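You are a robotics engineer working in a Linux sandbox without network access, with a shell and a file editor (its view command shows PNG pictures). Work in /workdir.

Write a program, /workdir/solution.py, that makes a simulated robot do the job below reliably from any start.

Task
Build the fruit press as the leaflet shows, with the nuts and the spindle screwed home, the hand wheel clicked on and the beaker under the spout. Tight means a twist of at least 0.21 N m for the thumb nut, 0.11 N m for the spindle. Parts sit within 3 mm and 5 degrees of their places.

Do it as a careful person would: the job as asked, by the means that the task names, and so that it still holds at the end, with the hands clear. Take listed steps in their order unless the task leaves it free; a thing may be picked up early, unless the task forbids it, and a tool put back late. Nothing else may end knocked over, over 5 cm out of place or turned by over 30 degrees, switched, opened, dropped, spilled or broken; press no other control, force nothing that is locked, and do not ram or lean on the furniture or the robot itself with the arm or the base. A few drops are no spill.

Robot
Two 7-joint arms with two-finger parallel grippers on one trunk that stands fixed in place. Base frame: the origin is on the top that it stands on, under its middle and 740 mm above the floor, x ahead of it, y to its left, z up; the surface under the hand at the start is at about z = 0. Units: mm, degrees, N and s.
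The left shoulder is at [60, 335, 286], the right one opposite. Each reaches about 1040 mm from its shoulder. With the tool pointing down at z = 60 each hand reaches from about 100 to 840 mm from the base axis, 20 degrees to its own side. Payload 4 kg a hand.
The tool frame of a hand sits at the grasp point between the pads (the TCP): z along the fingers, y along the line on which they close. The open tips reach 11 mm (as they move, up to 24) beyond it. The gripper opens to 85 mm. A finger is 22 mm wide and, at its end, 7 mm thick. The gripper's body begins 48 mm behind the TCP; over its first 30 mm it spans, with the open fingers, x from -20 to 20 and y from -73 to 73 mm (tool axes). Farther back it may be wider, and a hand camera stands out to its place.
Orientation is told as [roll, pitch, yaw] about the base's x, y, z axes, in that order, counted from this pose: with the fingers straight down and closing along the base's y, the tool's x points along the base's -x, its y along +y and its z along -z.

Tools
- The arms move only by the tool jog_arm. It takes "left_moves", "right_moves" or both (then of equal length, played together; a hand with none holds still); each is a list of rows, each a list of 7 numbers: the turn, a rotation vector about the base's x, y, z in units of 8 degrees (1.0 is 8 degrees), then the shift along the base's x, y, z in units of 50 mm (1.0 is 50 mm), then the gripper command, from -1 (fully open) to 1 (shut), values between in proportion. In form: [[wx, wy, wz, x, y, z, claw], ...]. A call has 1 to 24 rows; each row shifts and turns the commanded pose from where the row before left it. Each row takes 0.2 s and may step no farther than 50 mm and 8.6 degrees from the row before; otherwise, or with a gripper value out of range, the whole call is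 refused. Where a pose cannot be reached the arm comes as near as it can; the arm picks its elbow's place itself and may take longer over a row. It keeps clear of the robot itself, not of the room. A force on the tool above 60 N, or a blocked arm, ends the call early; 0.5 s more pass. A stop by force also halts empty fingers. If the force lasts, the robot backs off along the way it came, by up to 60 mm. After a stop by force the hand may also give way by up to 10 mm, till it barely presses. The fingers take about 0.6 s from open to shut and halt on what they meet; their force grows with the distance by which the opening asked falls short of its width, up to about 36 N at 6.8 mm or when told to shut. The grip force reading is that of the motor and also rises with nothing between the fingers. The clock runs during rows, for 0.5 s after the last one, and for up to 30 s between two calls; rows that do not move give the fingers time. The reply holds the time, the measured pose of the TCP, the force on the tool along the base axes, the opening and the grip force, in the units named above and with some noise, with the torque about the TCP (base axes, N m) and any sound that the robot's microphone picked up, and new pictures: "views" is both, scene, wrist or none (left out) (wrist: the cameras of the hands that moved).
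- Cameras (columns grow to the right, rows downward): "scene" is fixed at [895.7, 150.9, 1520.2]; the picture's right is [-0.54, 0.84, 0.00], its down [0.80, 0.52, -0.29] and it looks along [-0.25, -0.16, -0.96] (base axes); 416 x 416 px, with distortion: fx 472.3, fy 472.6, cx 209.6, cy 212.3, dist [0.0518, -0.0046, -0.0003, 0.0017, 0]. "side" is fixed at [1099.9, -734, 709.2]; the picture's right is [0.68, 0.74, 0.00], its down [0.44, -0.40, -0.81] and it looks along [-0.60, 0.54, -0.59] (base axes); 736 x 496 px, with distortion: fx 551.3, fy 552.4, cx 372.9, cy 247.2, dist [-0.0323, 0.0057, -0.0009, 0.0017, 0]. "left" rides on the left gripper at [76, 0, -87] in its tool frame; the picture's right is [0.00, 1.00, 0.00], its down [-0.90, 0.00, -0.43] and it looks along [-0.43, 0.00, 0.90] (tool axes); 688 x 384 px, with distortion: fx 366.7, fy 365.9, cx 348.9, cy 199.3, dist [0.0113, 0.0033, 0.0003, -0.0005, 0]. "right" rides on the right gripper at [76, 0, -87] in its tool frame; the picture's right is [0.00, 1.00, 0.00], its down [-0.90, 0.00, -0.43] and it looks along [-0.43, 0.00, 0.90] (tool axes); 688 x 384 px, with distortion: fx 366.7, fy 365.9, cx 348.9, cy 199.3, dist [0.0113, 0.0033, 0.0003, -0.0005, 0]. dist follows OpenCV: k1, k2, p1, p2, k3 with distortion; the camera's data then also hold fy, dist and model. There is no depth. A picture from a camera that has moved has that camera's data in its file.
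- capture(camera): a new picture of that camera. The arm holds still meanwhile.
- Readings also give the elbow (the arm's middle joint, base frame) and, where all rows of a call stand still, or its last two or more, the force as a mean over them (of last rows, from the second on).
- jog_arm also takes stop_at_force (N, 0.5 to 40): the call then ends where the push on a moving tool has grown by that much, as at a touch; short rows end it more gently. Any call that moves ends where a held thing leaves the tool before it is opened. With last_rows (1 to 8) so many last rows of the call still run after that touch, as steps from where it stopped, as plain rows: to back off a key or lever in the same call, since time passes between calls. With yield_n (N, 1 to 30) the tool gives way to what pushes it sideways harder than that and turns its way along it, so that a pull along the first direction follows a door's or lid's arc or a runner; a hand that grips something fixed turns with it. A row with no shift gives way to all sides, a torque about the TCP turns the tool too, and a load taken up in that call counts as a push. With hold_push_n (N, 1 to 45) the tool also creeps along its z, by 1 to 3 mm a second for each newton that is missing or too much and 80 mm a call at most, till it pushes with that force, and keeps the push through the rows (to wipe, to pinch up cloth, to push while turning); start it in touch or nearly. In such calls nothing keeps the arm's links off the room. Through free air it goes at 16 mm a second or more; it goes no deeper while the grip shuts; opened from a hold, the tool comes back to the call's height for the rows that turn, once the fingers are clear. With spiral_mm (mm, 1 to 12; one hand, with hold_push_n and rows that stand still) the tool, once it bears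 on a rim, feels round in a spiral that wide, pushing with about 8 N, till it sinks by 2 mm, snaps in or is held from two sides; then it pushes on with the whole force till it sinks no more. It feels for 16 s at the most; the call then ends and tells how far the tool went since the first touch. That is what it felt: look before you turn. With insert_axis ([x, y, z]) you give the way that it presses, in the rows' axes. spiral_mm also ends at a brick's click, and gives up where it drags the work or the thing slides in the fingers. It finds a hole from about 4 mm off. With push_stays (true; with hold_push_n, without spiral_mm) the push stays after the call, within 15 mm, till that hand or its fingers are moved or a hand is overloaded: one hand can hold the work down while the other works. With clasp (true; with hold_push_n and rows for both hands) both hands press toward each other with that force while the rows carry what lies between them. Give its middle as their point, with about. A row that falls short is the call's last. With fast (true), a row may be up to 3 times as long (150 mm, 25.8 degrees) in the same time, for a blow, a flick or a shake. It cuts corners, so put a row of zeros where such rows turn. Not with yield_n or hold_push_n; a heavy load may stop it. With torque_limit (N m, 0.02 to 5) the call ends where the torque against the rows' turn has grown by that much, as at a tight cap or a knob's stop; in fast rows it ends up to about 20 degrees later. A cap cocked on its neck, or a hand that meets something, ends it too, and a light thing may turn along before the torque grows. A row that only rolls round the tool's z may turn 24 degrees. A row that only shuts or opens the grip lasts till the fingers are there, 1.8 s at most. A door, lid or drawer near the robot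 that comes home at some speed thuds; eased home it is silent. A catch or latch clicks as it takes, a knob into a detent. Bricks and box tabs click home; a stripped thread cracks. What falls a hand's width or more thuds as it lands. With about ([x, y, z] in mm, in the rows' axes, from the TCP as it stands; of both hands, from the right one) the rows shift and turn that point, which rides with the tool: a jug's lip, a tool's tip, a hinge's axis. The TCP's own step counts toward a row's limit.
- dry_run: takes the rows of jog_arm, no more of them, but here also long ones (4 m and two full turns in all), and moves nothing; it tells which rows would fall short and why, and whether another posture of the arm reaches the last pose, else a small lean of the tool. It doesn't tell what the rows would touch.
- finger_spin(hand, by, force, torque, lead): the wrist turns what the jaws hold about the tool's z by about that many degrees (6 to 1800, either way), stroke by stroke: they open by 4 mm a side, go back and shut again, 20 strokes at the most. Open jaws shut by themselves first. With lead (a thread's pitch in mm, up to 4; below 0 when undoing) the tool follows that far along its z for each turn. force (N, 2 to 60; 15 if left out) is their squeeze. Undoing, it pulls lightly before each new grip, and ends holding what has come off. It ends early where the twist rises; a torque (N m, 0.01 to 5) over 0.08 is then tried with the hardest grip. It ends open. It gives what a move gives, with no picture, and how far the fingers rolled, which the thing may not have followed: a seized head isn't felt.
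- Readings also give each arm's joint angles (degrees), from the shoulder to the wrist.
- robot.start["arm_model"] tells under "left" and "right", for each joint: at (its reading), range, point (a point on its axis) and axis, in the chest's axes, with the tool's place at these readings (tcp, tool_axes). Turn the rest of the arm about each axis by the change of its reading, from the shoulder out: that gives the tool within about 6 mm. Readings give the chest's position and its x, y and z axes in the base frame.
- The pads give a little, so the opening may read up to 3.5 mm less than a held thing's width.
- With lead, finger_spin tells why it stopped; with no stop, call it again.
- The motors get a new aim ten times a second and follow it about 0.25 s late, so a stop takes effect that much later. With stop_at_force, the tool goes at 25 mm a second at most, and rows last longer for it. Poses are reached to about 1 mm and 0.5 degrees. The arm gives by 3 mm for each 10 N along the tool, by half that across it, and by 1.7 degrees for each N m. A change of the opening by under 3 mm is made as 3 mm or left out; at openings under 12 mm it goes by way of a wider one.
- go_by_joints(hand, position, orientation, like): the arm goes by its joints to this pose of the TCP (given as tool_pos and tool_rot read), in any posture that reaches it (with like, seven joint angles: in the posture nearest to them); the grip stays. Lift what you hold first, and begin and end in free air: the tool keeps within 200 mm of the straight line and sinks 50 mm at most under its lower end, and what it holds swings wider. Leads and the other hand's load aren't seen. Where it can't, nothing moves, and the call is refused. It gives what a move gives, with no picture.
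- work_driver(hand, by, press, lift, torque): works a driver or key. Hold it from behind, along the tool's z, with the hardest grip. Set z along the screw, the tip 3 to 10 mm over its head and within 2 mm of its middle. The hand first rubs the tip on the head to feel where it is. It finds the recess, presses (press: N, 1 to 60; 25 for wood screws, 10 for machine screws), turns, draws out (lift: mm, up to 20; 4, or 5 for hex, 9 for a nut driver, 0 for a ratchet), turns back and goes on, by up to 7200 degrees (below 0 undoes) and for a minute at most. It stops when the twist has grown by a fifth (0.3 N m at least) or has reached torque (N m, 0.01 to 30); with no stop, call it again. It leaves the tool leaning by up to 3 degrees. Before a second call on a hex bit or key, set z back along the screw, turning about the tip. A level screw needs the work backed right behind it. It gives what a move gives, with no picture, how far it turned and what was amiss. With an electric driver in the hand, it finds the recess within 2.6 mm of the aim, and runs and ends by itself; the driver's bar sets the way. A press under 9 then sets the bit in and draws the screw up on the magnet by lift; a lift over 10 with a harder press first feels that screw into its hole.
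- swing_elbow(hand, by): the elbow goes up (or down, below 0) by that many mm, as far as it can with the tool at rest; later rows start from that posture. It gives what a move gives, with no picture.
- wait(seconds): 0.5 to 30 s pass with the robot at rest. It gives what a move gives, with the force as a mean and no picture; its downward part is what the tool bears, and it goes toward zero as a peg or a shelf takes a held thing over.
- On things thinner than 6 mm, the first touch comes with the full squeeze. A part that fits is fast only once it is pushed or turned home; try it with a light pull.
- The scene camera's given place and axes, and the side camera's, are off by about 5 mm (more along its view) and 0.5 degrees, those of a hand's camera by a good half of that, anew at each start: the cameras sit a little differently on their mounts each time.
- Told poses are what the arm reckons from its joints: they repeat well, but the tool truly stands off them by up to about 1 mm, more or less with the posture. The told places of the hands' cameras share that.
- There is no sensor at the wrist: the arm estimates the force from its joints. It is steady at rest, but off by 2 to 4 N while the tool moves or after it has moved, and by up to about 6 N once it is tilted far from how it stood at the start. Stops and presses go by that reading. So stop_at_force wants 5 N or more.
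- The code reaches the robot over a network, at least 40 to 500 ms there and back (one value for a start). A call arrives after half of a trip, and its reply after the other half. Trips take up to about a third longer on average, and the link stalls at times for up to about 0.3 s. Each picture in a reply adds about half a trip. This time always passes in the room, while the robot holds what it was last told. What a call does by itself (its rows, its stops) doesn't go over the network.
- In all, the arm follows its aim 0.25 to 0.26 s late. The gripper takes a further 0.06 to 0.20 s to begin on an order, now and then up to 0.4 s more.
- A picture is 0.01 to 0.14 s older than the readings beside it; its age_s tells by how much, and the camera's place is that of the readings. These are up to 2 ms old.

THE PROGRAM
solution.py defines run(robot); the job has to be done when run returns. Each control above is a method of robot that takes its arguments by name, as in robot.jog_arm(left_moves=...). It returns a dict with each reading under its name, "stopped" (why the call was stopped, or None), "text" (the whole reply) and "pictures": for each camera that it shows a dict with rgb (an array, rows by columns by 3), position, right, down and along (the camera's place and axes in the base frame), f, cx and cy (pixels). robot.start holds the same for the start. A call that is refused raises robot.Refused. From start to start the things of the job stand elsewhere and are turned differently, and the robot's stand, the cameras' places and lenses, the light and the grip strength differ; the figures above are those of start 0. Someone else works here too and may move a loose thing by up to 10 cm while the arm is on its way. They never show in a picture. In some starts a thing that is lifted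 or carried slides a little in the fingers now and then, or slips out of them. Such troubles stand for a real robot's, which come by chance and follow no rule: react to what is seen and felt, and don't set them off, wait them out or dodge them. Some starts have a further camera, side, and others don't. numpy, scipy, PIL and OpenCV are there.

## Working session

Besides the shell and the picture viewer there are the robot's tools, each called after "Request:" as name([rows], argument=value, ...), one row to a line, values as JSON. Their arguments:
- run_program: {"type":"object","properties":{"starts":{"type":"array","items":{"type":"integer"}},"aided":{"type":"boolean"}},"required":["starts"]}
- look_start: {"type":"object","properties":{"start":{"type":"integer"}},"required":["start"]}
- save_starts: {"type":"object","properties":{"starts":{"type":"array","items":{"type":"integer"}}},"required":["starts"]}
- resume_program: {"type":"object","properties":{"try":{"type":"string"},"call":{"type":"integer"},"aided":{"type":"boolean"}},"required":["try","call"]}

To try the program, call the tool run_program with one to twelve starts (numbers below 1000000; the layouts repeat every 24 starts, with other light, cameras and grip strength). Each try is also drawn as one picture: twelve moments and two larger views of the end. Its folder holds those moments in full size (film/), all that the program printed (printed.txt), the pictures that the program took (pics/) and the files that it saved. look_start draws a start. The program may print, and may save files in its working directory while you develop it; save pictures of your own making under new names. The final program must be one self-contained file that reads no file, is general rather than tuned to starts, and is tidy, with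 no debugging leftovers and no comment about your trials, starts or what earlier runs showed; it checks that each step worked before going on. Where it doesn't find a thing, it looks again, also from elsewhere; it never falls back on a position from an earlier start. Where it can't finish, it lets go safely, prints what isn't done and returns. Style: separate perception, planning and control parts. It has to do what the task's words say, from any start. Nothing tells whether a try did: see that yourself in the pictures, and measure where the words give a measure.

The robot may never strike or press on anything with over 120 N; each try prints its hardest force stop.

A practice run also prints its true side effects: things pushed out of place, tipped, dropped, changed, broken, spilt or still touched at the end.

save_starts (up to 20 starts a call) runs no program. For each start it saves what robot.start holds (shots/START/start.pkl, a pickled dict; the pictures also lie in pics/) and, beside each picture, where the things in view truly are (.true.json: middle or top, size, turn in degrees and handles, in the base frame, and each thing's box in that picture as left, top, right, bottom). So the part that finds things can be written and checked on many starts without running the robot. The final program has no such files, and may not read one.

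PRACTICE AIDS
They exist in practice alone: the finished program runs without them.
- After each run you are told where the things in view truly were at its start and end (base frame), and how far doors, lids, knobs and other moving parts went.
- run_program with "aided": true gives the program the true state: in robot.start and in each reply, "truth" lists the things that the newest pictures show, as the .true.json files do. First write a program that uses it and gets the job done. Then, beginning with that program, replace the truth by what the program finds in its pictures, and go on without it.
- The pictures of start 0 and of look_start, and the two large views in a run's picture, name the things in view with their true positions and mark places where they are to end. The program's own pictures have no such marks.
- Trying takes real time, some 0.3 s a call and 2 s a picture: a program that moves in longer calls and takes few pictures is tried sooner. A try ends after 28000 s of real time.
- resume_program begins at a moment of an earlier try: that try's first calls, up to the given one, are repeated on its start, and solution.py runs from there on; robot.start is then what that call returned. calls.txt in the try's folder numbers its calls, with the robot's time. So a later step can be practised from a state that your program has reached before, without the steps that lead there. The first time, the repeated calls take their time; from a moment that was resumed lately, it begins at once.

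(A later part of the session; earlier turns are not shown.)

Request:
run_program(starts=[133,134,135,136,137,138,139,140,141,142,143,144])

```text
start 133: the program ran to its end; ended at 2125 s after 526 calls; force stops 0; side effects: fp wheel on the floor; picture: runs/023_start133/film.png
truly, at the start (base frame, mm): fruit press base middle [532.0, 249.0, 123.0], turned 93.0 degrees; stave middle [733.0, -117.0, 57.0], turned -78.0 degrees; stave middle [722.0, -66.0, 57.0], turned -78.0 degrees; stave middle [711.0, -15.0, 57.0], turned -78.0 degrees; stave middle [699.0, 36.0, 57.0], turned -78.0 degrees; stave middle [678.0, -129.0, 57.0], turned -78.0 degrees; stave middle [667.0, -78.0, 57.0], turned -78.0 degrees; stave middle [656.0, -27.0, 57.0], turned -78.0 degrees; stave middle [645.0, 23.0, 57.0], turned -78.0 degrees; black hoop middle [470.0, 501.0, 8.0], turned 83.0 degrees; brass hoop middle [481.0, 22.0, 8.0], turned 86.0 degrees; plunger middle [551.0, -115.0, 51.0], turned 78.0 degrees; cross beam middle [739.0, 586.0, 10.0], turned 93.0 degrees; juice beaker middle [724.0, 294.0, 24.0], turned 90.0 degrees; thumb nut middle [628.0, 436.0, 12.0], turned 67.0 degrees; thumb nut middle [658.0, 511.0, 12.0], turned 120.0 degrees
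truly, at the end (base frame, mm): fruit press base middle [532.0, 249.0, 123.0], turned 93.0 degrees; stave middle [506.0, 196.0, 127.0], turned -176.0 degrees; stave middle [500.0, 298.0, 127.0], turned 3.0 degrees; stave middle [452.0, 244.0, 127.0], turned 93.0 degrees; stave middle [541.0, 213.0, 127.0], turned -131.0 degrees; stave middle [554.0, 250.0, 127.0], turned -87.0 degrees; stave middle [537.0, 285.0, 127.0], turned -42.0 degrees; stave middle [465.0, 280.0, 127.0], turned 48.0 degrees; stave middle [469.0, 209.0, 127.0], turned 139.0 degrees; black hoop middle [502.0, 247.0, 118.0], turned 93.0 degrees; brass hoop middle [503.0, 247.0, 162.0], turned 93.0 degrees; plunger middle [504.0, 247.0, 141.0], turned 100.0 degrees; cross beam middle [503.0, 246.0, 225.0], turned -87.0 degrees; juice beaker middle [609.0, 253.0, 36.0], turned -165.0 degrees; thumb nut middle [497.0, 349.0, 247.0], turned 25.0 degrees; thumb nut middle [509.0, 145.0, 247.0], turned 49.0 degrees
209 Trying again, as the left arm was stopped: a drop was injected.
337 Trying again, as the left arm was stopped: a drop was injected.
483 Giving up on a step:
496 Trying again, as the left arm was stopped: a drop was injected.
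526 The press is built.
built 17 calls 526 real 3484 cpu 442

start 134: the program ran to its end; ended at 1796 s after 476 calls; force stops 0; side effects: none; picture: runs/023_start134/film.png
truly, at the start (base frame, mm): fruit press base middle [496.0, 248.0, 123.0], turned 96.0 degrees; stave middle [723.0, -146.0, 57.0], turned -90.0 degrees; stave middle [723.0, -94.0, 57.0], turned -90.0 degrees; stave middle [724.0, -42.0, 57.0], turned -90.0 degrees; stave middle [724.0, 10.0, 57.0], turned -90.0 degrees; stave middle [667.0, -146.0, 57.0], turned -90.0 degrees; stave middle [667.0, -94.0, 57.0], turned -90.0 degrees; stave middle [668.0, -42.0, 57.0], turned -90.0 degrees; stave middle [668.0, 10.0, 57.0], turned -90.0 degrees; black hoop middle [495.0, 497.0, 8.0], turned 102.0 degrees; brass hoop middle [514.0, 18.0, 8.0], turned 80.0 degrees; plunger middle [518.0, -123.0, 51.0], turned 65.0 degrees; cross beam middle [750.0, 524.0, 10.0], turned 90.0 degrees; juice beaker middle [685.0, 233.0, 24.0], turned 113.0 degrees; thumb nut middle [657.0, 366.0, 12.0], turned 82.0 degrees; thumb nut middle [647.0, 453.0, 12.0], turned 126.0 degrees
truly, at the end (base frame, mm): fruit press base middle [496.0, 248.0, 123.0], turned 96.0 degrees; stave middle [472.0, 194.0, 127.0], turned -174.0 degrees; stave middle [461.0, 296.0, 127.0], turned 7.0 degrees; stave middle [416.0, 239.0, 127.0], turned 96.0 degrees; stave middle [507.0, 213.0, 127.0], turned -129.0 degrees; stave middle [518.0, 250.0, 127.0], turned -84.0 degrees; stave middle [499.0, 285.0, 127.0], turned -39.0 degrees; stave middle [427.0, 277.0, 127.0], turned 51.0 degrees; stave middle [435.0, 205.0, 127.0], turned 142.0 degrees; black hoop middle [468.0, 244.0, 118.0], turned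 96.0 degrees; brass hoop middle [467.0, 245.0, 162.0], turned 97.0 degrees; plunger middle [467.0, 244.0, 141.0], turned 101.0 degrees; cross beam middle [467.0, 245.0, 225.0], turned -83.0 degrees; juice beaker middle [572.0, 257.0, 36.0], turned -122.0 degrees; thumb nut middle [456.0, 347.0, 247.0], turned 58.0 degrees; thumb nut middle [478.0, 144.0, 247.0], turned 64.0 degrees
237 Trying again, as the left arm was stopped: a drop was injected.
305 Trying again, as the left arm was stopped: a drop was injected.
356 Trying again, as the spindle is not where it should be.
391 Trying again, as the wheel is not where it should be.
429 Trying again, as the left arm was stopped: a drop was injected.
476 The press is built.
built 17 calls 476 real 2974 cpu 302

start 135: the program ran to its end; ended at 2447 s after 594 calls; force stops 0; side effects: none; picture: runs/023_start135/film.png
truly, at the start (base frame, mm): fruit press base middle [564.0, 253.0, 123.0], turned 90.0 degrees; stave middle [737.0, -80.0, 57.0], turned -85.0 degrees; stave middle [732.0, -28.0, 57.0], turned -85.0 degrees; stave middle [727.0, 24.0, 57.0], turned -85.0 degrees; stave middle [723.0, 75.0, 57.0], turned -85.0 degrees; stave middle [681.0, -85.0, 57.0], turned -85.0 degrees; stave middle [676.0, -33.0, 57.0], turned -85.0 degrees; stave middle [672.0, 19.0, 57.0], turned -85.0 degrees; stave middle [667.0, 70.0, 57.0], turned -85.0 degrees; black hoop middle [467.0, 499.0, 8.0], turned 87.0 degrees; brass hoop middle [514.0, 38.0, 8.0], turned 98.0 degrees; plunger middle [489.0, -113.0, 51.0], turned 87.0 degrees; cross beam middle [729.0, 521.0, 10.0], turned 98.0 degrees; juice beaker middle [738.0, 353.0, 24.0], turned 72.0 degrees; thumb nut middle [628.0, 421.0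, 12.0], turned 118.0 degrees; thumb nut middle [612.0, 481.0, 12.0], turned 113.0 degrees
truly, at the end (base frame, mm): fruit press base middle [564.0, 253.0, 123.0], turned 90.0 degrees; stave middle [535.0, 202.0, 127.0], turned -180.0 degrees; stave middle [534.0, 303.0, 127.0], turned 0.0 degrees; stave middle [484.0, 253.0, 127.0], turned 90.0 degrees; stave middle [570.0, 216.0, 127.0], turned -135.0 degrees; stave middle [585.0, 253.0, 127.0], turned -89.0 degrees; stave middle [570.0, 288.0, 127.0], turned -45.0 degrees; stave middle [498.0, 289.0, 127.0], turned 45.0 degrees; stave middle [498.0, 217.0, 127.0], turned 135.0 degrees; black hoop middle [534.0, 252.0, 118.0], turned 92.0 degrees; brass hoop middle [534.0, 253.0, 162.0], turned 90.0 degrees; plunger middle [535.0, 253.0, 141.0], turned 85.0 degrees; cross beam middle [534.0, 253.0, 225.0], turned -90.0 degrees; juice beaker middle [713.0, 272.0, 24.0], turned 12.0 degrees; thumb nut middle [534.0, 355.0, 247.0], turned -165.0 degrees; thumb nut middle [534.0, 151.0, 247.0], turned 51.0 degrees
169 Trying again, as the left arm was stopped: a drop was injected.
210 Trying again, as the left arm was stopped: a drop was injected.
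212 Trying again, as the left arm was stopped: stopped in row 13 (left hand): the held thing left the tool; the commanded pose is now 
271 Trying again, as the left arm was stopped: stopped in row 10 (left hand): the held thing left the tool; the commanded pose is now 
290 Trying again, as the left arm was stopped: stopped in row 14 (left hand): the held thing left the tool; the commanded pose is now 
342 Trying again, as the nut is not where it should be.
489 Trying again, as the left arm was stopped: a drop was injected.
504 Trying again, as the beaker is not where it should be.
516 Trying again, as the beaker is not where it should be.
529 Trying again, as the beaker is not where it should be.
540 Trying again, as the beaker has been moved.
591 Giving up on a step:
594 The press is built.
built 17 calls 594 real 3913 cpu 574

start 136: the program ran to its end; ended at 1774 s after 487 calls; force stops 0; side effects: none; picture: runs/023_start136/film.png
truly, at the start (base frame, mm): fruit press base middle [561.0, 258.0, 123.0], turned 100.0 degrees; stave middle [698.0, -122.0, 57.0], turned -101.0 degrees; stave middle [707.0, -71.0, 57.0], turned -101.0 degrees; stave middle [717.0, -20.0, 57.0], turned -101.0 degrees; stave middle [726.0, 32.0, 57.0], turned -101.0 degrees; stave middle [642.0, -111.0, 57.0], turned -101.0 degrees; stave middle [652.0, -60.0, 57.0], turned -101.0 degrees; stave middle [662.0, -9.0, 57.0], turned -101.0 degrees; stave middle [671.0, 42.0, 57.0], turned -101.0 degrees; black hoop middle [475.0, 499.0, 8.0], turned 84.0 degrees; brass hoop middle [512.0, 33.0, 8.0], turned 100.0 degrees; plunger middle [554.0, -153.0, 51.0], turned 99.0 degrees; cross beam middle [749.0, 511.0, 10.0], turned 84.0 degrees; juice beaker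 middle [738.0, 306.0, 24.0], turned 114.0 degrees; thumb nut middle [604.0, 451.0, 12.0], turned 55.0 degrees; thumb nut middle [669.0, 491.0, 12.0], turned 83.0 degrees
truly, at the end (base frame, mm): fruit press base middle [561.0, 258.0, 123.0], turned 100.0 degrees; stave middle [541.0, 203.0, 127.0], turned -170.0 degrees; stave middle [523.0, 304.0, 127.0], turned 11.0 degrees; stave middle [582.0, 262.0, 127.0], turned -80.0 degrees; stave middle [502.0, 212.0, 127.0], turned 145.0 degrees; stave middle [482.0, 244.0, 127.0], turned 100.0 degrees; stave middle [561.0, 295.0, 127.0], turned -35.0 degrees; stave middle [574.0, 224.0, 127.0], turned -124.0 degrees; stave middle [490.0, 283.0, 127.0], turned 55.0 degrees; black hoop middle [532.0, 253.0, 118.0], turned 101.0 degrees; brass hoop middle [532.0, 253.0, 162.0], turned 100.0 degrees; plunger middle [533.0, 253.0, 141.0], turned 158.0 degrees; cross beam middle [532.0, 253.0, 225.0], turned -80.0 degrees; juice beaker middle [636.0, 272.0, 36.0], turned 64.0 degrees; thumb nut middle [514.0, 354.0, 247.0], turned 115.0 degrees; thumb nut middle [550.0, 153.0, 247.0], turned 21.0 degrees
221 Trying again, as the left arm was stopped: a drop was injected.
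241 Trying again, as the left arm was stopped: stopped in row 8 (left hand): the held thing left the tool; the commanded pose is now t
299 Trying again, as the left arm was stopped: a drop was injected.
345 Trying again, as the left arm was stopped: a drop was injected.
487 The press is built.
built 17 calls 487 real 2912 cpu 270

start 137: the program ran to its end; ended at 3099 s after 745 calls; force stops 0; side effects: fp nut0 on the floor; fp wheel on the floor; picture: runs/023_start137/film.png
truly, at the start (base frame, mm): fruit press base middle [555.0, 248.0, 123.0], turned 84.0 degrees; stave middle [743.0, -137.0, 57.0], turned -74.0 degrees; stave middle [729.0, -87.0, 57.0], turned -74.0 degrees; stave middle [714.0, -37.0, 57.0], turned -74.0 degrees; stave middle [700.0, 13.0, 57.0], turned -74.0 degrees; stave middle [690.0, -153.0, 57.0], turned -74.0 degrees; stave middle [675.0, -103.0, 57.0], turned -74.0 degrees; stave middle [661.0, -53.0, 57.0], turned -74.0 degrees; stave middle [646.0, -3.0, 57.0], turned -74.0 degrees; black hoop middle [437.0, 500.0, 8.0], turned 96.0 degrees; brass hoop middle [514.0, 35.0, 8.0], turned 96.0 degrees; plunger middle [551.0, -100.0, 51.0], turned 75.0 degrees; cross beam middle [726.0, 555.0, 10.0], turned 81.0 degrees; juice beaker middle [741.0, 236.0, 24.0], turned 116.0 degrees; thumb nut middle [610.0, 466.0, 12.0], turned 70.0 degrees; thumb nut middle [560.0, 521.0, 12.0], turned 69.0 degrees
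truly, at the end (base frame, mm): fruit press base middle [555.0, 248.0, 123.0], turned 84.0 degrees; stave middle [487.0, 219.0, 127.0], turned 129.0 degrees; stave middle [531.0, 302.0, 127.0], turned -6.0 degrees; stave middle [476.0, 256.0, 127.0], turned 84.0 degrees; stave middle [565.0, 283.0, 127.0], turned -51.0 degrees; stave middle [521.0, 200.0, 127.0], turned 174.0 degrees; stave middle [577.0, 246.0, 127.0], turned -96.0 degrees; stave middle [558.0, 211.0, 127.0], turned -140.0 degrees; stave middle [494.0, 290.0, 127.0], turned 39.0 degrees; black hoop middle [527.0, 251.0, 118.0], turned 84.0 degrees; brass hoop middle [527.0, 251.0, 162.0], turned 84.0 degrees; plunger middle [527.0, 250.0, 141.0], turned 114.0 degrees; cross beam middle [527.0, 250.0, 225.0], turned -96.0 degrees; juice beaker middle [631.0, 240.0, 36.0], turned -98.0 degrees; thumb nut middle [1896.0, 12.0, -727.0], turned -25.0 degrees; thumb nut middle [516.0, 150.0, 247.0], turned -44.0 degrees
275 Trying again, as the left arm was stopped: a drop was injected.
459 Giving up on a step:
495 Trying again, as the left arm was stopped: a drop was injected.
651 Giving up on a step:
663 Trying again, as the left arm was stopped: a drop was injected.
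745 The press is built.
built 17 calls 745 real 4535 cpu 798

start 138: the program ran to its end; ended at 1681 s after 428 calls; force stops 0; side effects: none; picture: runs/023_start138/film.png
truly, at the start (base frame, mm): fruit press base middle [521.0, 264.0, 123.0], turned 91.0 degrees; stave middle [738.0, -12.0, 57.0], turned -98.0 degrees; stave middle [745.0, 40.0, 57.0], turned -98.0 degrees; stave middle [752.0, 91.0, 57.0], turned -98.0 degrees; stave middle [760.0, 143.0, 57.0], turned -98.0 degrees; stave middle [682.0, -4.0, 57.0], turned -98.0 degrees; stave middle [690.0, 47.0, 57.0], turned -98.0 degrees; stave middle [697.0, 99.0, 57.0], turned -98.0 degrees; stave middle [704.0, 150.0, 57.0], turned -98.0 degrees; black hoop middle [492.0, 501.0, 8.0], turned 78.0 degrees; brass hoop middle [523.0, 39.0, 8.0], turned 89.0 degrees; plunger middle [656.0, -114.0, 51.0], turned 75.0 degrees; cross beam middle [743.0, 541.0, 10.0], turned 85.0 degrees; juice beaker middle [731.0, 243.0, 24.0], turned 117.0 degrees; thumb nut middle [679.0, 409.0, 12.0], turned 82.0 degrees; thumb nut middle [628.0, 510.0, 12.0], turned 104.0 degrees
truly, at the end (base frame, mm): fruit press base middle [521.0, 264.0, 123.0], turned 91.0 degrees; stave middle [493.0, 213.0, 127.0], turned -179.0 degrees; stave middle [491.0, 315.0, 127.0], turned 0.0 degrees; stave middle [543.0, 264.0, 127.0], turned -89.0 degrees; stave middle [457.0, 228.0, 127.0], turned 136.0 degrees; stave middle [441.0, 262.0, 127.0], turned 91.0 degrees; stave middle [527.0, 300.0, 127.0], turned -45.0 degrees; stave middle [528.0, 228.0, 127.0], turned -133.0 degrees; stave middle [456.0, 298.0, 127.0], turned 46.0 degrees; black hoop middle [491.0, 264.0, 118.0], turned 92.0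 degrees; brass hoop middle [492.0, 264.0, 162.0], turned 91.0 degrees; plunger middle [492.0, 263.0, 141.0], turned 46.0 degrees; cross beam middle [492.0, 263.0, 225.0], turned -89.0 degrees; juice beaker middle [597.0, 265.0, 36.0], turned -138.0 degrees; thumb nut middle [494.0, 162.0, 247.0], turned 21.0 degrees; thumb nut middle [490.0, 366.0, 247.0], turned 0.0 degrees
198 Trying again, as the left arm was stopped: a drop was injected.
236 Trying again, as the left arm was stopped: a drop was injected.
316 Trying again, as the left arm was stopped: a drop was injected.
428 The press is built.
built 17 calls 428 real 2887 cpu 226

start 139: the program ran to its end; ended at 2004 s after 502 calls; force stops 0; side effects: none; picture: runs/023_start139/film.png
truly, at the start (base frame, mm): fruit press base middle [561.0, 251.0, 123.0], turned 83.0 degrees; stave middle [756.0, -121.0, 57.0], turned -80.0 degrees; stave middle [747.0, -70.0, 57.0], turned -80.0 degrees; stave middle [738.0, -19.0, 57.0], turned -80.0 degrees; stave middle [728.0, 32.0, 57.0], turned -80.0 degrees; stave middle [701.0, -131.0, 57.0], turned -80.0 degrees; stave middle [691.0, -80.0, 57.0], turned -80.0 degrees; stave middle [682.0, -29.0, 57.0], turned -80.0 degrees; stave middle [673.0, 22.0, 57.0], turned -80.0 degrees; black hoop middle [493.0, 487.0, 8.0], turned 94.0 degrees; brass hoop middle [480.0, 25.0, 8.0], turned 105.0 degrees; plunger middle [497.0, -142.0, 51.0], turned 68.0 degrees; cross beam middle [736.0, 588.0, 10.0], turned 79.0 degrees; juice beaker middle [731.0, 268.0, 24.0], turned 80.0 degrees; thumb nut middle [734.0, 421.0, 12.0], turned 109.0 degrees; thumb nut middle [647.0, 417.0, 12.0], turned 84.0 degrees
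truly, at the end (base frame, mm): fruit press base middle [561.0, 251.0, 123.0], turned 83.0 degrees; stave middle [526.0, 204.0, 127.0], turned 173.0 degrees; stave middle [539.0, 305.0, 127.0], turned -7.0 degrees; stave middle [481.0, 261.0, 127.0], turned 83.0 degrees; stave middle [492.0, 223.0, 127.0], turned 128.0 degrees; stave middle [583.0, 249.0, 127.0], turned -97.0 degrees; stave middle [572.0, 286.0, 127.0], turned -52.0 degrees; stave middle [563.0, 215.0, 127.0], turned -141.0 degrees; stave middle [501.0, 295.0, 127.0], turned 38.0 degrees; black hoop middle [532.0, 255.0, 118.0], turned 83.0 degrees; brass hoop middle [532.0, 255.0, 162.0], turned 83.0 degrees; plunger middle [533.0, 255.0, 141.0], turned 108.0 degrees; cross beam middle [532.0, 254.0, 225.0], turned -97.0 degrees; juice beaker middle [637.0, 242.0, 36.0], turned 163.0 degrees; thumb nut middle [544.0, 356.0, 247.0], turned 83.0 degrees; thumb nut middle [520.0, 154.0, 247.0], turned 17.0 degrees
142 Trying again, as the stave has shifted in the fingers.
211 Trying again, as the left arm was stopped: a drop was injected.
277 Trying again, as the beam is not where it should be.
312 Trying again, as the left arm was stopped: stopped in row 6 (left hand): the held thing left the tool; the commanded pose is now t
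348 Trying again, as the nut is not where it should be.
382 Trying again, as the left arm was stopped: stopped in row 6 (left hand): the held thing left the tool; the commanded pose is now t
455 Trying again, as the left arm was stopped: a drop was injected.
502 The press is built.
built 17 calls 502 real 3343 cpu 310

start 140: the program ran to its end; ended at 1123 s after 393 calls; force stops 11, the hardest at 79 N; side effects: none; picture: runs/023_start140/film.png
truly, at the start (base frame, mm): fruit press base middle [557.0, 230.0, 123.0], turned 90.0 degrees; stave middle [734.0, -91.0, 57.0], turned -91.0 degrees; stave middle [735.0, -39.0, 57.0], turned -91.0 degrees; stave middle [736.0, 13.0, 57.0], turned -91.0 degrees; stave middle [737.0, 65.0, 57.0], turned -91.0 degrees; stave middle [678.0, -90.0, 57.0], turned -91.0 degrees; stave middle [679.0, -38.0, 57.0], turned -91.0 degrees; stave middle [680.0, 14.0, 57.0], turned -91.0 degrees; stave middle [681.0, 66.0, 57.0], turned -91.0 degrees; black hoop middle [466.0, 451.0, 8.0], turned 97.0 degrees; brass hoop middle [560.0, 19.0, 8.0], turned 91.0 degrees; plunger middle [580.0, -137.0, 51.0], turned 103.0 degrees; cross beam middle [747.0, 582.0, 10.0], turned 90.0 degrees; juice beaker middle [726.0, 317.0, 24.0], turned 111.0 degrees; thumb nut middle [667.0, 420.0, 12.0], turned 65.0 degrees; thumb nut middle [600.0, 450.0, 12.0], turned 124.0 degrees
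truly, at the end (base frame, mm): fruit press base middle [533.0, 528.0, 123.0], turned 179.0 degrees; stave middle [583.0, 498.0, 127.0], turned -91.0 degrees; stave middle [481.0, 500.0, 127.0], turned 89.0 degrees; stave middle [532.0, 448.0, 127.0], turned 179.0 degrees; stave middle [496.0, 535.0, 127.0], turned 44.0 degrees; stave middle [533.0, 550.0, 127.0], turned -1.0 degrees; stave middle [569.0, 535.0, 127.0], turned -46.0 degrees; stave middle [496.0, 464.0, 127.0], turned 134.0 degrees; stave middle [568.0, 462.0, 127.0], turned -136.0 degrees; black hoop middle [532.0, 499.0, 118.0], turned 179.0 degrees; brass hoop middle [533.0, 499.0, 162.0], turned 176.0 degrees; plunger middle [531.0, 500.0, 141.0], turned 47.0 degrees; cross beam middle [532.0, 498.0, 225.0], turned 179.0 degrees; juice beaker middle [768.0, 333.0, 24.0], turned 102.0 degrees; thumb nut middle [736.0, 423.0, 13.0], turned -67.0 degrees; thumb nut middle [488.0, 581.0, 12.0], turned 172.0 degrees
175 Trying again, as the left arm was stopped: stopped in row 11 (left hand): the held thing left the tool; the commanded pose is now 
214 Trying again, as the left arm was stopped: a drop was injected.
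255 Trying again, as the left arm was stopped: a drop was injected.
300 Trying again, as the left arm was stopped: stopped in row 6 (left hand): the held thing left the tool; the commanded pose is now t
329 Trying again, as the left arm was stopped: stopped in row 6 (left hand): the held thing left the tool; the commanded pose is now t
366 Trying again, as the left arm was stopped: stopped in row 6 (left hand): the arm was blocked; the commanded pose is now the measur
369 Trying again, as the left arm was stopped: stopped in row 7 (left hand): the force on the tool passed its limit at 60 N (the readi
371 Trying again, as the left arm was stopped: stopped in row 10 (left hand): the force on the tool passed its limit at 60 N (the read
373 Trying again, as the left arm was stopped: stopped in row 9 (left hand): the force on the tool passed its limit at 60 N (the readi
375 Trying again, as the left arm was stopped: stopped in row 10 (left hand): the force on the tool passed its limit at 72 N (the read
377 Trying again, as the left arm was stopped: stopped in row 9 (left hand): the force on the tool passed its limit at 60 N (the readi
385 Giving up on a step:
393 Not fitted: beam, nut, nut, spindle, wheel, beaker.
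built 11 calls 393 real 2107 cpu 287

start 141: the program ran to its end; ended at 2866 s after 720 calls; force stops 0; side effects: none; picture: runs/023_start141/film.png
truly, at the start (base frame, mm): fruit press base middle [532.0, 257.0, 123.0], turned 100.0 degrees; stave middle [697.0, -153.0, 57.0], turned -93.0 degrees; stave middle [700.0, -102.0, 57.0], turned -93.0 degrees; stave middle [703.0, -50.0, 57.0], turned -93.0 degrees; stave middle [705.0, 2.0, 57.0], turned -93.0 degrees; stave middle [641.0, -151.0, 57.0], turned -93.0 degrees; stave middle [644.0, -99.0, 57.0], turned -93.0 degrees; stave middle [647.0, -47.0, 57.0], turned -93.0 degrees; stave middle [649.0, 5.0, 57.0], turned -93.0 degrees; black hoop middle [453.0, 497.0, 8.0], turned 98.0 degrees; brass hoop middle [504.0, 26.0, 8.0], turned 84.0 degrees; plunger middle [404.0, -104.0, 51.0], turned 98.0 degrees; cross beam middle [716.0, 513.0, 10.0], turned 85.0 degrees; juice beaker middle [731.0, 307.0, 24.0], turned 91.0 degrees; thumb nut middle [603.0, 472.0, 12.0], turned 95.0 degrees; thumb nut middle [577.0, 556.0, 12.0], turned 87.0 degrees
truly, at the end (base frame, mm): fruit press base middle [532.0, 257.0, 123.0], turned 100.0 degrees; stave middle [512.0, 202.0, 127.0], turned -170.0 degrees; stave middle [495.0, 303.0, 127.0], turned 10.0 degrees; stave middle [453.0, 244.0, 127.0], turned 100.0 degrees; stave middle [545.0, 223.0, 127.0], turned -125.0 degrees; stave middle [554.0, 261.0, 127.0], turned -80.0 degrees; stave middle [533.0, 294.0, 127.0], turned -35.0 degrees; stave middle [462.0, 282.0, 127.0], turned 55.0 degrees; stave middle [474.0, 211.0, 127.0], turned 146.0 degrees; black hoop middle [452.0, 495.0, 8.0], turned 98.0 degrees; brass hoop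 middle [504.0, 26.0, 8.0], turned 84.0 degrees; plunger middle [404.0, -104.0, 51.0], turned 98.0 degrees; cross beam middle [716.0, 513.0, 10.0], turned 85.0 degrees; juice beaker middle [731.0, 307.0, 24.0], turned 91.0 degrees; thumb nut middle [603.0, 472.0, 12.0], turned 95.0 degrees; thumb nut middle [577.0, 556.0, 12.0], turned 87.0 degrees
172 Trying again, as the left arm was stopped: a drop was injected.
327 Giving up on a step:
466 Giving up on a step:
593 Giving up on a step:
719 Giving up on a step:
720 Not fitted: stave, stave, stave, black hoop, brass hoop, plunger, beam, nut, nut, spindle, wheel, beaker.
built 5 calls 720 real 4170 cpu 1082

start 142: the program ran to its end; ended at 2397 s after 614 calls; force stops 0; side effects: fp wheel on the floor; picture: runs/023_start142/film.png
truly, at the start (base frame, mm): fruit press base middle [564.0, 254.0, 123.0], turned 95.0 degrees; stave middle [699.0, -141.0, 57.0], turned -101.0 degrees; stave middle [709.0, -90.0, 57.0], turned -101.0 degrees; stave middle [720.0, -39.0, 57.0], turned -101.0 degrees; stave middle [730.0, 12.0, 57.0], turned -101.0 degrees; stave middle [644.0, -130.0, 57.0], turned -101.0 degrees; stave middle [655.0, -79.0, 57.0], turned -101.0 degrees; stave middle [665.0, -28.0, 57.0], turned -101.0 degrees; stave middle [675.0, 23.0, 57.0], turned -101.0 degrees; black hoop middle [507.0, 485.0, 8.0], turned 90.0 degrees; brass hoop middle [510.0, 17.0, 8.0], turned 89.0 degrees; plunger middle [475.0, -139.0, 51.0], turned 91.0 degrees; cross beam middle [750.0, 571.0, 10.0], turned 97.0 degrees; juice beaker middle [755.0, 330.0, 24.0], turned 81.0 degrees; thumb nut middle [708.0, 418.0, 12.0], turned 85.0 degrees; thumb nut middle [663.0, 514.0, 12.0], turned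 61.0 degrees
truly, at the end (base frame, mm): fruit press base middle [563.0, 255.0, 123.0], turned 95.0 degrees; stave middle [537.0, 201.0, 127.0], turned -175.0 degrees; stave middle [529.0, 303.0, 127.0], turned 5.0 degrees; stave middle [584.0, 256.0, 127.0], turned -85.0 degrees; stave middle [501.0, 213.0, 127.0], turned 140.0 degrees; stave middle [483.0, 248.0, 127.0], turned 95.0 degrees; stave middle [566.0, 291.0, 127.0], turned -40.0 degrees; stave middle [572.0, 220.0, 127.0], turned -130.0 degrees; stave middle [495.0, 285.0, 127.0], turned 50.0 degrees; black hoop middle [534.0, 252.0, 118.0], turned 95.0 degrees; brass hoop middle [533.0, 252.0, 162.0], turned 97.0 degrees; plunger middle [534.0, 253.0, 141.0], turned 126.0 degrees; cross beam middle [533.0, 251.0, 225.0], turned 95.0 degrees; juice beaker middle [638.0, 261.0, 36.0], turned -106.0 degrees; thumb nut middle [542.0, 150.0, 247.0], turned 35.0 degrees; thumb nut middle [525.0, 354.0, 247.0], turned 26.0 degrees
223 Trying again, as the left arm was stopped: a drop was injected.
262 Trying again, as the left arm was stopped: stopped in row 2 (left hand): the held thing left the tool; the commanded pose is now t
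291 Trying again, as the left arm was stopped: stopped in row 1 (left hand): the held thing left the tool; the commanded pose is now t
328 Trying again, as the left arm was stopped: stopped in row 3 (left hand): the held thing left the tool; the commanded pose is now t
419 Trying again, as the left arm was stopped: a drop was injected.
570 Giving up on a step:
584 Trying again, as the left arm was stopped: a drop was injected.
614 The press is built.
built 17 calls 614 real 3943 cpu 613

start 143: the program ran to its end; ended at 2238 s after 568 calls; force stops 0; side effects: fp wheel on the floor; picture: runs/023_start143/film.png
truly, at the start (base frame, mm): fruit press base middle [575.0, 263.0, 123.0], turned 87.0 degrees; stave middle [697.0, -132.0, 57.0], turned -99.0 degrees; stave middle [705.0, -81.0, 57.0], turned -99.0 degrees; stave middle [714.0, -30.0, 57.0], turned -99.0 degrees; stave middle [722.0, 22.0, 57.0], turned -99.0 degrees; stave middle [642.0, -123.0, 57.0], turned -99.0 degrees; stave middle [650.0, -72.0, 57.0], turned -99.0 degrees; stave middle [659.0, -20.0, 57.0], turned -99.0 degrees; stave middle [667.0, 31.0, 57.0], turned -99.0 degrees; black hoop middle [522.0, 471.0, 8.0], turned 87.0 degrees; brass hoop middle [525.0, 30.0, 8.0], turned 90.0 degrees; plunger middle [512.0, -129.0, 51.0], turned 92.0 degrees; cross beam middle [728.0, 528.0, 10.0], turned 80.0 degrees; juice beaker middle [739.0, 312.0, 24.0], turned 79.0 degrees; thumb nut middle [643.0, 439.0, 12.0], turned 81.0 degrees; thumb nut middle [640.0, 516.0, 12.0], turned 101.0 degrees
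truly, at the end (base frame, mm): fruit press base middle [575.0, 263.0, 123.0], turned 87.0 degrees; stave middle [543.0, 214.0, 127.0], turned 176.0 degrees; stave middle [548.0, 316.0, 127.0], turned -3.0 degrees; stave middle [596.0, 262.0, 127.0], turned -93.0 degrees; stave middle [508.0, 231.0, 127.0], turned 132.0 degrees; stave middle [495.0, 268.0, 127.0], turned 87.0 degrees; stave middle [583.0, 299.0, 127.0], turned -48.0 degrees; stave middle [579.0, 227.0, 127.0], turned -138.0 degrees; stave middle [511.0, 303.0, 127.0], turned 43.0 degrees; black hoop middle [546.0, 265.0, 118.0], turned 87.0 degrees; brass hoop middle [545.0, 265.0, 162.0], turned 87.0 degrees; plunger middle [546.0, 265.0, 141.0], turned 147.0 degrees; cross beam middle [545.0, 265.0, 225.0], turned -93.0 degrees; juice beaker middle [650.0, 260.0, 36.0], turned -178.0 degrees; thumb nut middle [551.0, 367.0, 247.0], turned 38.0 degrees; thumb nut middle [540.0, 163.0, 247.0], turned 40.0 degrees
188 Trying again, as the left arm was stopped: a drop was injected.
209 Trying again, as the left arm was stopped: a drop was injected.
260 Trying again, as the left arm was stopped: stopped in row 6 (left hand): the held thing left the tool; the commanded pose is now t
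279 Trying again, as the left arm was stopped: stopped in row 24 (left hand): the held thing left the tool; the commanded pose is now 
401 Trying again, as the left arm was stopped: a drop was injected.
547 Giving up on a step:
568 The press is built.
built 17 calls 568 real 3689 cpu 522

start 144: the program ran to its end; ended at 2357 s after 591 calls; force stops 0; side effects: none; picture: runs/023_start144/film.png
truly, at the start (base frame, mm): fruit press base middle [402.0, -80.0, 123.0], turned 133.0 degrees; stave middle [778.0, -250.0, 57.0], turned -40.0 degrees; stave middle [739.0, -216.0, 57.0], turned -40.0 degrees; stave middle [699.0, -183.0, 57.0], turned -40.0 degrees; stave middle [660.0, -149.0, 57.0], turned -40.0 degrees; stave middle [742.0, -293.0, 57.0], turned -40.0 degrees; stave middle [703.0, -259.0, 57.0], turned -40.0 degrees; stave middle [663.0, -225.0, 57.0], turned -40.0 degrees; stave middle [623.0, -192.0, 57.0], turned -40.0 degrees; black hoop middle [226.0, 31.0, 8.0], turned 137.0 degrees; brass hoop middle [510.0, -269.0, 8.0], turned 140.0 degrees; plunger middle [577.0, -403.0, 51.0], turned 159.0 degrees; cross beam middle [270.0, 264.0, 10.0], turned 137.0 degrees; juice beaker middle [462.0, 70.0, 24.0], turned 139.0 degrees; thumb nut middle [384.0, 133.0, 12.0], turned 119.0 degrees; thumb nut middle [305.0, 128.0, 12.0], turned 123.0 degrees
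truly, at the end (base frame, mm): fruit press base middle [402.0, -80.0, 123.0], turned 133.0 degrees; stave middle [417.0, -137.0, 127.0], turned -137.0 degrees; stave middle [346.0, -63.0, 127.0], turned 44.0 degrees; stave middle [344.0, -136.0, 127.0], turned 133.0 degrees; stave middle [432.0, -102.0, 127.0], turned -91.0 degrees; stave middle [419.0, -65.0, 127.0], turned -47.0 degrees; stave middle [382.0, -49.0, 127.0], turned -2.0 degrees; stave middle [330.0, -99.0, 127.0], turned 88.0 degrees; stave middle [380.0, -152.0, 127.0], turned 178.0 degrees; black hoop middle [382.0, -100.0, 118.0], turned 134.0 degrees; brass hoop middle [381.0, -100.0, 162.0], turned 134.0 degrees; plunger middle [382.0, -99.0, 141.0], turned -145.0 degrees; cross beam middle [382.0, -100.0, 225.0], turned -46.0 degrees; juice beaker middle [457.0, -27.0, 36.0], turned 144.0 degrees; thumb nut middle [311.0, -26.0, 247.0], turned 85.0 degrees; thumb nut middle [451.0, -174.0, 247.0], turned -12.0 degrees
26 Trying again, as the base is not where it was.
128 Trying again, as the right arm was stopped: stopped in row 22 (right hand): the held thing left the tool; the commanded pose is no
271 Trying again, as the right arm was stopped: stopped in row 6 (right hand): the held thing left the tool; the commanded pose is now
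311 Trying again, as the right arm was stopped: a drop was injected.
349 Trying again, as the right arm was stopped: stopped in row 6 (right hand): the held thing left the tool; the commanded pose is now
370 Trying again, as the nut is not where it should be.
510 Trying again, as the right arm was stopped: a drop was injected.
559 Trying again, as the right arm was stopped: a drop was injected.
591 The press is built.
built 17 calls 591 real 3688 cpu 442
```

```bash
cd /workdir/dev; cat lg.sh; grep -n -e "====" -e DROP -e LOSE -e "## " ../runs/023_start140/log.txt | sed -n '/step 11/,$p' | cut -c1-200 | head -90
```

```text
#!/bin/bash
# lg.sh RUN from to : log lines between calls
f=$(ls -d /workdir/runs/$1* | head -1)/log.txt
awk -v a=$2 -v b=$3 '/^[0-9]+ /{n=$1} n>=a&&n<=b' $f | tr -d "'" | sed 's/, /,/g; s/  */ /g; s/\[ /[/g; s/{views: wrist}/LOOK/; s/stop_at_force: /f/' | cut -c1-${4:-200}
571:==== step 11 beam TRANSFER at call 293 cpu 223
572:## PLAN beam left 2.43 32 1.6 base
581:## grip beam 31.9
583:## Trying again, as the left arm was stopped: stopped in row 6 (left hand): the held thing left the tool; the commanded pose is now the measured one.
584:==== step 11 beam EMPTY at call 300 cpu 225
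586:   LOSE beam [746.7 581.7  39.7]
589:==== step 11 beam SEARCH beam False at call 303 cpu 225
600:## hunt beam 413 [747. 583.  10.] 1
605:==== step 11 beam TRANSFER at call 311 cpu 246
606:## PLAN beam left 2.58 32 1.07 base
616:## grip beam 31.9
626:## touched 20.6
628:## pushed 20.7
632:## Trying again, as the left arm was stopped: stopped in row 6 (left hand): the held thing left the tool; the commanded pose is now the measured one.
633:==== step 11 beam EMPTY at call 329 cpu 251
635:   LOSE beam [533.1 229.7 332.9]
638:==== step 11 beam SEARCH beam False at call 332 cpu 251
649:## hunt beam 479 [527. 231. 225.] 180
656:==== step 11 beam TRANSFER at call 340 cpu 278
657:## PLAN beam left 0.54 32 0.0 base
667:## grip beam 31.9
676:## touched 29.5
678:## pushed 29.5
688:## touched 29.5
690:## pushed 29.4
692:## groped 19.8
696:## Trying again, as the left arm was stopped: stopped in row 6 (left hand): the arm was blocked; the commanded pose is now the measured one.
697:==== step 11 beam EMPTY at call 366 cpu 283
701:## Trying again, as the left arm was stopped: stopped in row 7 (left hand): the force on the tool passed its limit at 60 N (the readings are from after the stop); the commanded pose is now the mea
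702:==== step 11 beam EMPTY at call 369 cpu 284
705:## Trying again, as the left arm was stopped: stopped in row 10 (left hand): the force on the tool passed its limit at 60 N (the readings are from after the stop); the commanded pose is now the me
706:==== step 11 beam EMPTY at call 371 cpu 284
709:## Trying again, as the left arm was stopped: stopped in row 9 (left hand): the force on the tool passed its limit at 60 N (the readings are from after the stop); the commanded pose is now the mea
710:==== step 11 beam EMPTY at call 373 cpu 284
713:## Trying again, as the left arm was stopped: stopped in row 10 (left hand): the force on the tool passed its limit at 72 N (the readings are from after the stop); the commanded pose is now the me
714:==== step 11 beam EMPTY at call 375 cpu 285
717:## Trying again, as the left arm was stopped: stopped in row 9 (left hand): the force on the tool passed its limit at 60 N (the readings are from after the stop); the commanded pose is now the mea
718:==== step 11 beam EMPTY at call 377 cpu 285
721:## Trying again, as the left arm was stopped: stopped in row 9 (left hand): the force on the tool passed its limit at 60 N (the readings are from after the stop); the commanded pose is now the mea
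722:==== step 11 beam EMPTY at call 379 cpu 286
725:## Trying again, as the left arm was stopped: stopped in row 9 (left hand): the force on the tool passed its limit at 66 N (the readings are from after the stop); the commanded pose is now the mea
726:==== step 11 beam EMPTY at call 381 cpu 286
729:## Trying again, as the left arm was stopped: stopped in row 9 (left hand): the force on the tool passed its limit at 60 N (the readings are from after the stop); the commanded pose is now the mea
730:==== step 11 beam EMPTY at call 383 cpu 286
733:## Trying again, as the left arm was stopped: stopped in row 9 (left hand): the force on the tool passed its limit at 60 N (the readings are from after the stop); the commanded pose is now the mea
734:## Giving up on a step: the beam could not be put in its place
737:## Trying again, as the left arm was stopped: stopped in row 9 (left hand): the force on the tool passed its limit at 79 N (the readings are from after the stop); the commanded pose is now the mea
740:## Trying again, as the left arm was stopped: stopped in row 9 (left hand): the force on the tool passed its limit at 60 N (the readings are from after the stop); the commanded pose is now the mea
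742:   LOSE beam [505.5 485.5 170.7]
746:## Not fitted: beam, nut, nut, spindle, wheel, beaker.
```

```bash
cd /workdir/dev; grep -e "====" -e DROP -e LOSE -e "## " -e TRUE ../runs/023_start141/log.txt | sed -n '/step 8/,$p' | cut -c1-170 | head -70
```

```text
==== step 8 black hoop TRANSFER at call 164 cpu 107
## PLAN black hoop left 2.03 12 0.4 base
## grip black hoop 11.9
DROP black hoop [454.9 495.7  29.3]
## Trying again, as the left arm was stopped: a drop was injected.
==== step 8 black hoop EMPTY at call 172 cpu 108
   LOSE black hoop [454.9 495.7  36.9]
==== step 8 black hoop SEARCH black hoop False at call 175 cpu 108
## hunt black hoop 174 [453. 494.   8.] 0
   LOSE stave [533.1 293.  126.9]
## hunt stave -33 [533. 300. 126.] 3
==== step 7 stave SEARCH stave False at call 183 cpu 139
## hunt stave -19 [245. 101.  35.] 124
==== step 7 stave SEARCH stave True at call 192 cpu 160
## hunt stave -22 [251. -29.  25.] 109
## hunt stave -14 [253.  80.  56.] 105
## hunt stave -23 [242.  99.  27.] 63
   LOSE stave [547.  221.7 126.9]
## hunt stave 4 [532. 293. 125.] 0
## hunt stave -25 [534. 194. 151.] 152
   LOSE stave [534.3 292.6 126.9]
## hunt stave -24 [547. 220. 128.] 3
## hunt stave -25 [543. 300. 140.] 2
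## hunt stave -17 [232. 110.  39.] 83
## hunt stave -30 [564. 228. 115.] 109
## hunt stave -32 [184. 231. 135.] 98
## hunt stave -29 [445. 611.  63.] 55
## hunt stave -27 [243.  25.  34.] 89
## hunt stave -32 [ 253. 1075.   51.] 31
## hunt stave -20 [248.   1.  68.] 39
## hunt stave -25 [492.  58.  44.] 127
## Giving up on a step: the stave is not to be found
==== step 7 stave SEARCH stave False at call 330 cpu 396
## hunt stave 0 [547. 221. 126.] 1
==== step 7 stave SEARCH stave True at call 338 cpu 418
## hunt stave -6 [547. 221. 126.] 1
## hunt stave -36 [513. 276. 125.] 87
   LOSE stave [534.3 292.8 126.9]
## hunt stave -33 [547. 222. 127.] 180
## hunt stave -26 [548. 228. 128.] 6
## hunt stave -21 [238.  95.  37.] 100
## hunt stave -30 [540. 204. 152.] 168
## hunt stave -32 [473. 314. 151.] 72
## hunt stave -17 [471. 619.  63.] 166
## hunt stave -21 [247.  74.  64.] 105
## hunt stave -29 [554. 197. 126.] 47
## hunt stave -33 [774. 526.  15.] 47
## hunt stave -27 [241.  25.  30.] 101
## hunt stave -20 [227. -81.  78.] 24
## hunt stave -30 [ 505. -410.   36.] 119
## Giving up on a step: the stave is not to be found
==== step 7 stave SEARCH stave True at call 467 cpu 633
## hunt stave -4 [547. 222. 127.] 1
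## hunt stave -31 [504. 250. 128.] 58
   LOSE stave [534.1 292.9 126.9]
## hunt stave -30 [549. 223. 127.] 0
## hunt stave -30 [549. 229. 128.] 7
## hunt stave -25 [244. 111.  25.] 58
   LOSE stave [514.3 201.  126.9]
## hunt stave 4 [532. 293. 125.] 0
## hunt stave -24 [536. 200. 124.] 136
## hunt stave -32 [219. 265. 147.] 29
## hunt stave -30 [447. 578.  39.] 131
## hunt stave -23 [524. 205. 114.] 82
## hunt stave -29 [565. 229. 114.] 109
## hunt stave -37 [768. 520.  18.] 119
## hunt stave -30 [244. -26.  26.] 101
## hunt stave -21 [265.  42.  38.] 89
## hunt stave -23 [505.  55.  40.] 119
## Giving up on a step: the stave is not to be found
```

```bash
cd /workdir/dev; grep -e "====" -e DROP -e LOSE -e "## " -e TRUE -e "beakerx" ../runs/023_start135/log.txt | sed -n '/step 16/,$p' | cut -c1-190 | head -100
```

```text
==== step 16 beaker TRANSFER at call 479 cpu 311
## PLAN beaker left 2.37 45 1.13 base
   fit#229 v482 beakerx1 sup 0.68 ext 105 d[-1. -0.  0.] [0. 0. 0.] -> [737.2 352.7   0. ] 90.0 mid[737.2 352.7  23.6]
   fit#230 v484 beakerx1 sup 0.68 ext 114 d[0.2 0.  0. ] [0. 0. 0.] -> [737.2 352.9   0. ] 90.0 mid[737.2 352.9  23.6]
## grip beaker 46.5
DROP beaker [737.4 352.7  46.8]
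## Trying again, as the left arm was stopped: a drop was injected.
==== step 16 beaker EMPTY at call 489 cpu 320
   LOSE beaker [737.4 352.7  70.4]
==== step 16 beaker SEARCH beaker False at call 492 cpu 320
## hunt beaker 35 [738. 355.  26.] 174
==== step 16 beaker TRANSFER at call 502 cpu 338
## PLAN beaker left 14.51 44 1.07 None
   fit#232 v504 beakerx1 sup 0.38 ext 98 d[-2.3  1.3  0.1] [ -1.8   0.2 -18.8] -> [734.5 351.1  49.3] 88.0 mid[737.3 352.7  25.9]
   LOSE beaker [737.9 355.3  25.7]
## Trying again, as the beaker is not where it should be.
==== step 16 beaker SEARCH beaker False at call 504 cpu 363
## hunt beaker 33 [738. 355.  25.] 174
==== step 16 beaker TRANSFER at call 514 cpu 382
## PLAN beaker left 14.62 44 1.06 None
   fit#235 v516 beakerx1 sup 0.40 ext 98 d[1.6 2.8 0.2] [  0.1   1.8 -19. ] -> [734.5 350.7  49.1] 176.9 mid[737.1 352.4  25.7]
   LOSE beaker [737.9 355.5  25.4]
## Trying again, as the beaker is not where it should be.
==== step 16 beaker SEARCH beaker False at call 516 cpu 406
## hunt beaker 32 [738. 353.  25.] 175
==== step 16 beaker TRANSFER at call 526 cpu 426
## PLAN beaker left 12.39 44 1.45 None
   fit#238 v529 beakerx1 sup 0.26 ext 70 d[-1.9 -2.1 -0.1] [-0.1 -0.1 -6.4] -> [734.2 355.9  48.9] -84.8 mid[735.7 354.5  25.3]
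   LOSE beaker [738.1 353.   25.4]
## Trying again, as the beaker is not where it should be.
==== step 16 beaker SEARCH beaker False at call 529 cpu 454
## hunt beaker 34 [738. 355.  26.] 174
==== step 16 beaker TRANSFER at call 538 cpu 471
## PLAN beaker left 14.61 44 1.06 None
   fit#240 v540 beakerx1 sup 0.39 ext 96 d[-0.7  3.6 -0.3] [ -1.3   1.5 -16.4] -> [734.5 349.9  48.7] 141.3 mid[737.1 351.8  25.3]
## Trying again, as the beaker has been moved.
==== step 16 beaker TRANSFER at call 540 cpu 496
## PLAN beaker left 12.43 44 1.6 None
   fit#241 v542 beakerx1 sup 0.51 ext 89 d[ 0.5 -1.  -0.1] [ 0.   0.6 -5.4] -> [734.4 351.4  48.6] 135.9 mid[737.4 352.9  25.2]
   fit#242 v544 beakerx1 sup 0.41 ext 97 d[ 0.1 -0.2 -0.1] [ 0.1 -0.1 -4.4] -> [734.5 351.9  48.5] 131.6 mid[737.5 353.2  25. ]
## grip beaker 45.3
## Trying again, as the left arm was stopped: stopped in row 10 (left hand): the held thing left the tool; the commanded pose is now the measured one.
==== step 16 beaker EMPTY at call 549 cpu 515
   LOSE beaker [719.7 384.3  98.4]
==== step 16 beaker SEARCH beaker False at call 552 cpu 516
## hunt beaker 28 [767. 298.  24.] 176
   LOSE beaker [766.6 297.6  24. ]
## hunt beaker 46 [765. 298.  24.] 0
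==== step 16 beaker TRANSFER at call 571 cpu 547
## PLAN beaker left 2.52 45 1.13 base
   fit#246 v573 beakerx1 sup 0.77 ext 105 d[-0.5 -0.6  0. ] [0. 0. 0.] -> [765.6 297.2   0. ] 103.9 mid[765.6 297.2  23.6]
   fit#247 v575 beakerx1 sup 0.74 ext 111 d[-0.   0.2  0. ] [0. 0. 0.] -> [765.4 297.1   0. ] 103.9 mid[765.4 297.1  23.6]
## grip beaker 46.0
## Trying again, as the left arm was stopped: stopped in row 17 (left hand): the held thing left the tool; the commanded pose is now the measured one.
==== step 16 beaker EMPTY at call 579 cpu 554
   LOSE beaker [700.1 268.5  70.5]
==== step 16 beaker SEARCH beaker False at call 582 cpu 555
## hunt beaker 34 [713. 271.  25.] 176
## Giving up on a step: the beaker could not be put in its place
## The press is built.
```

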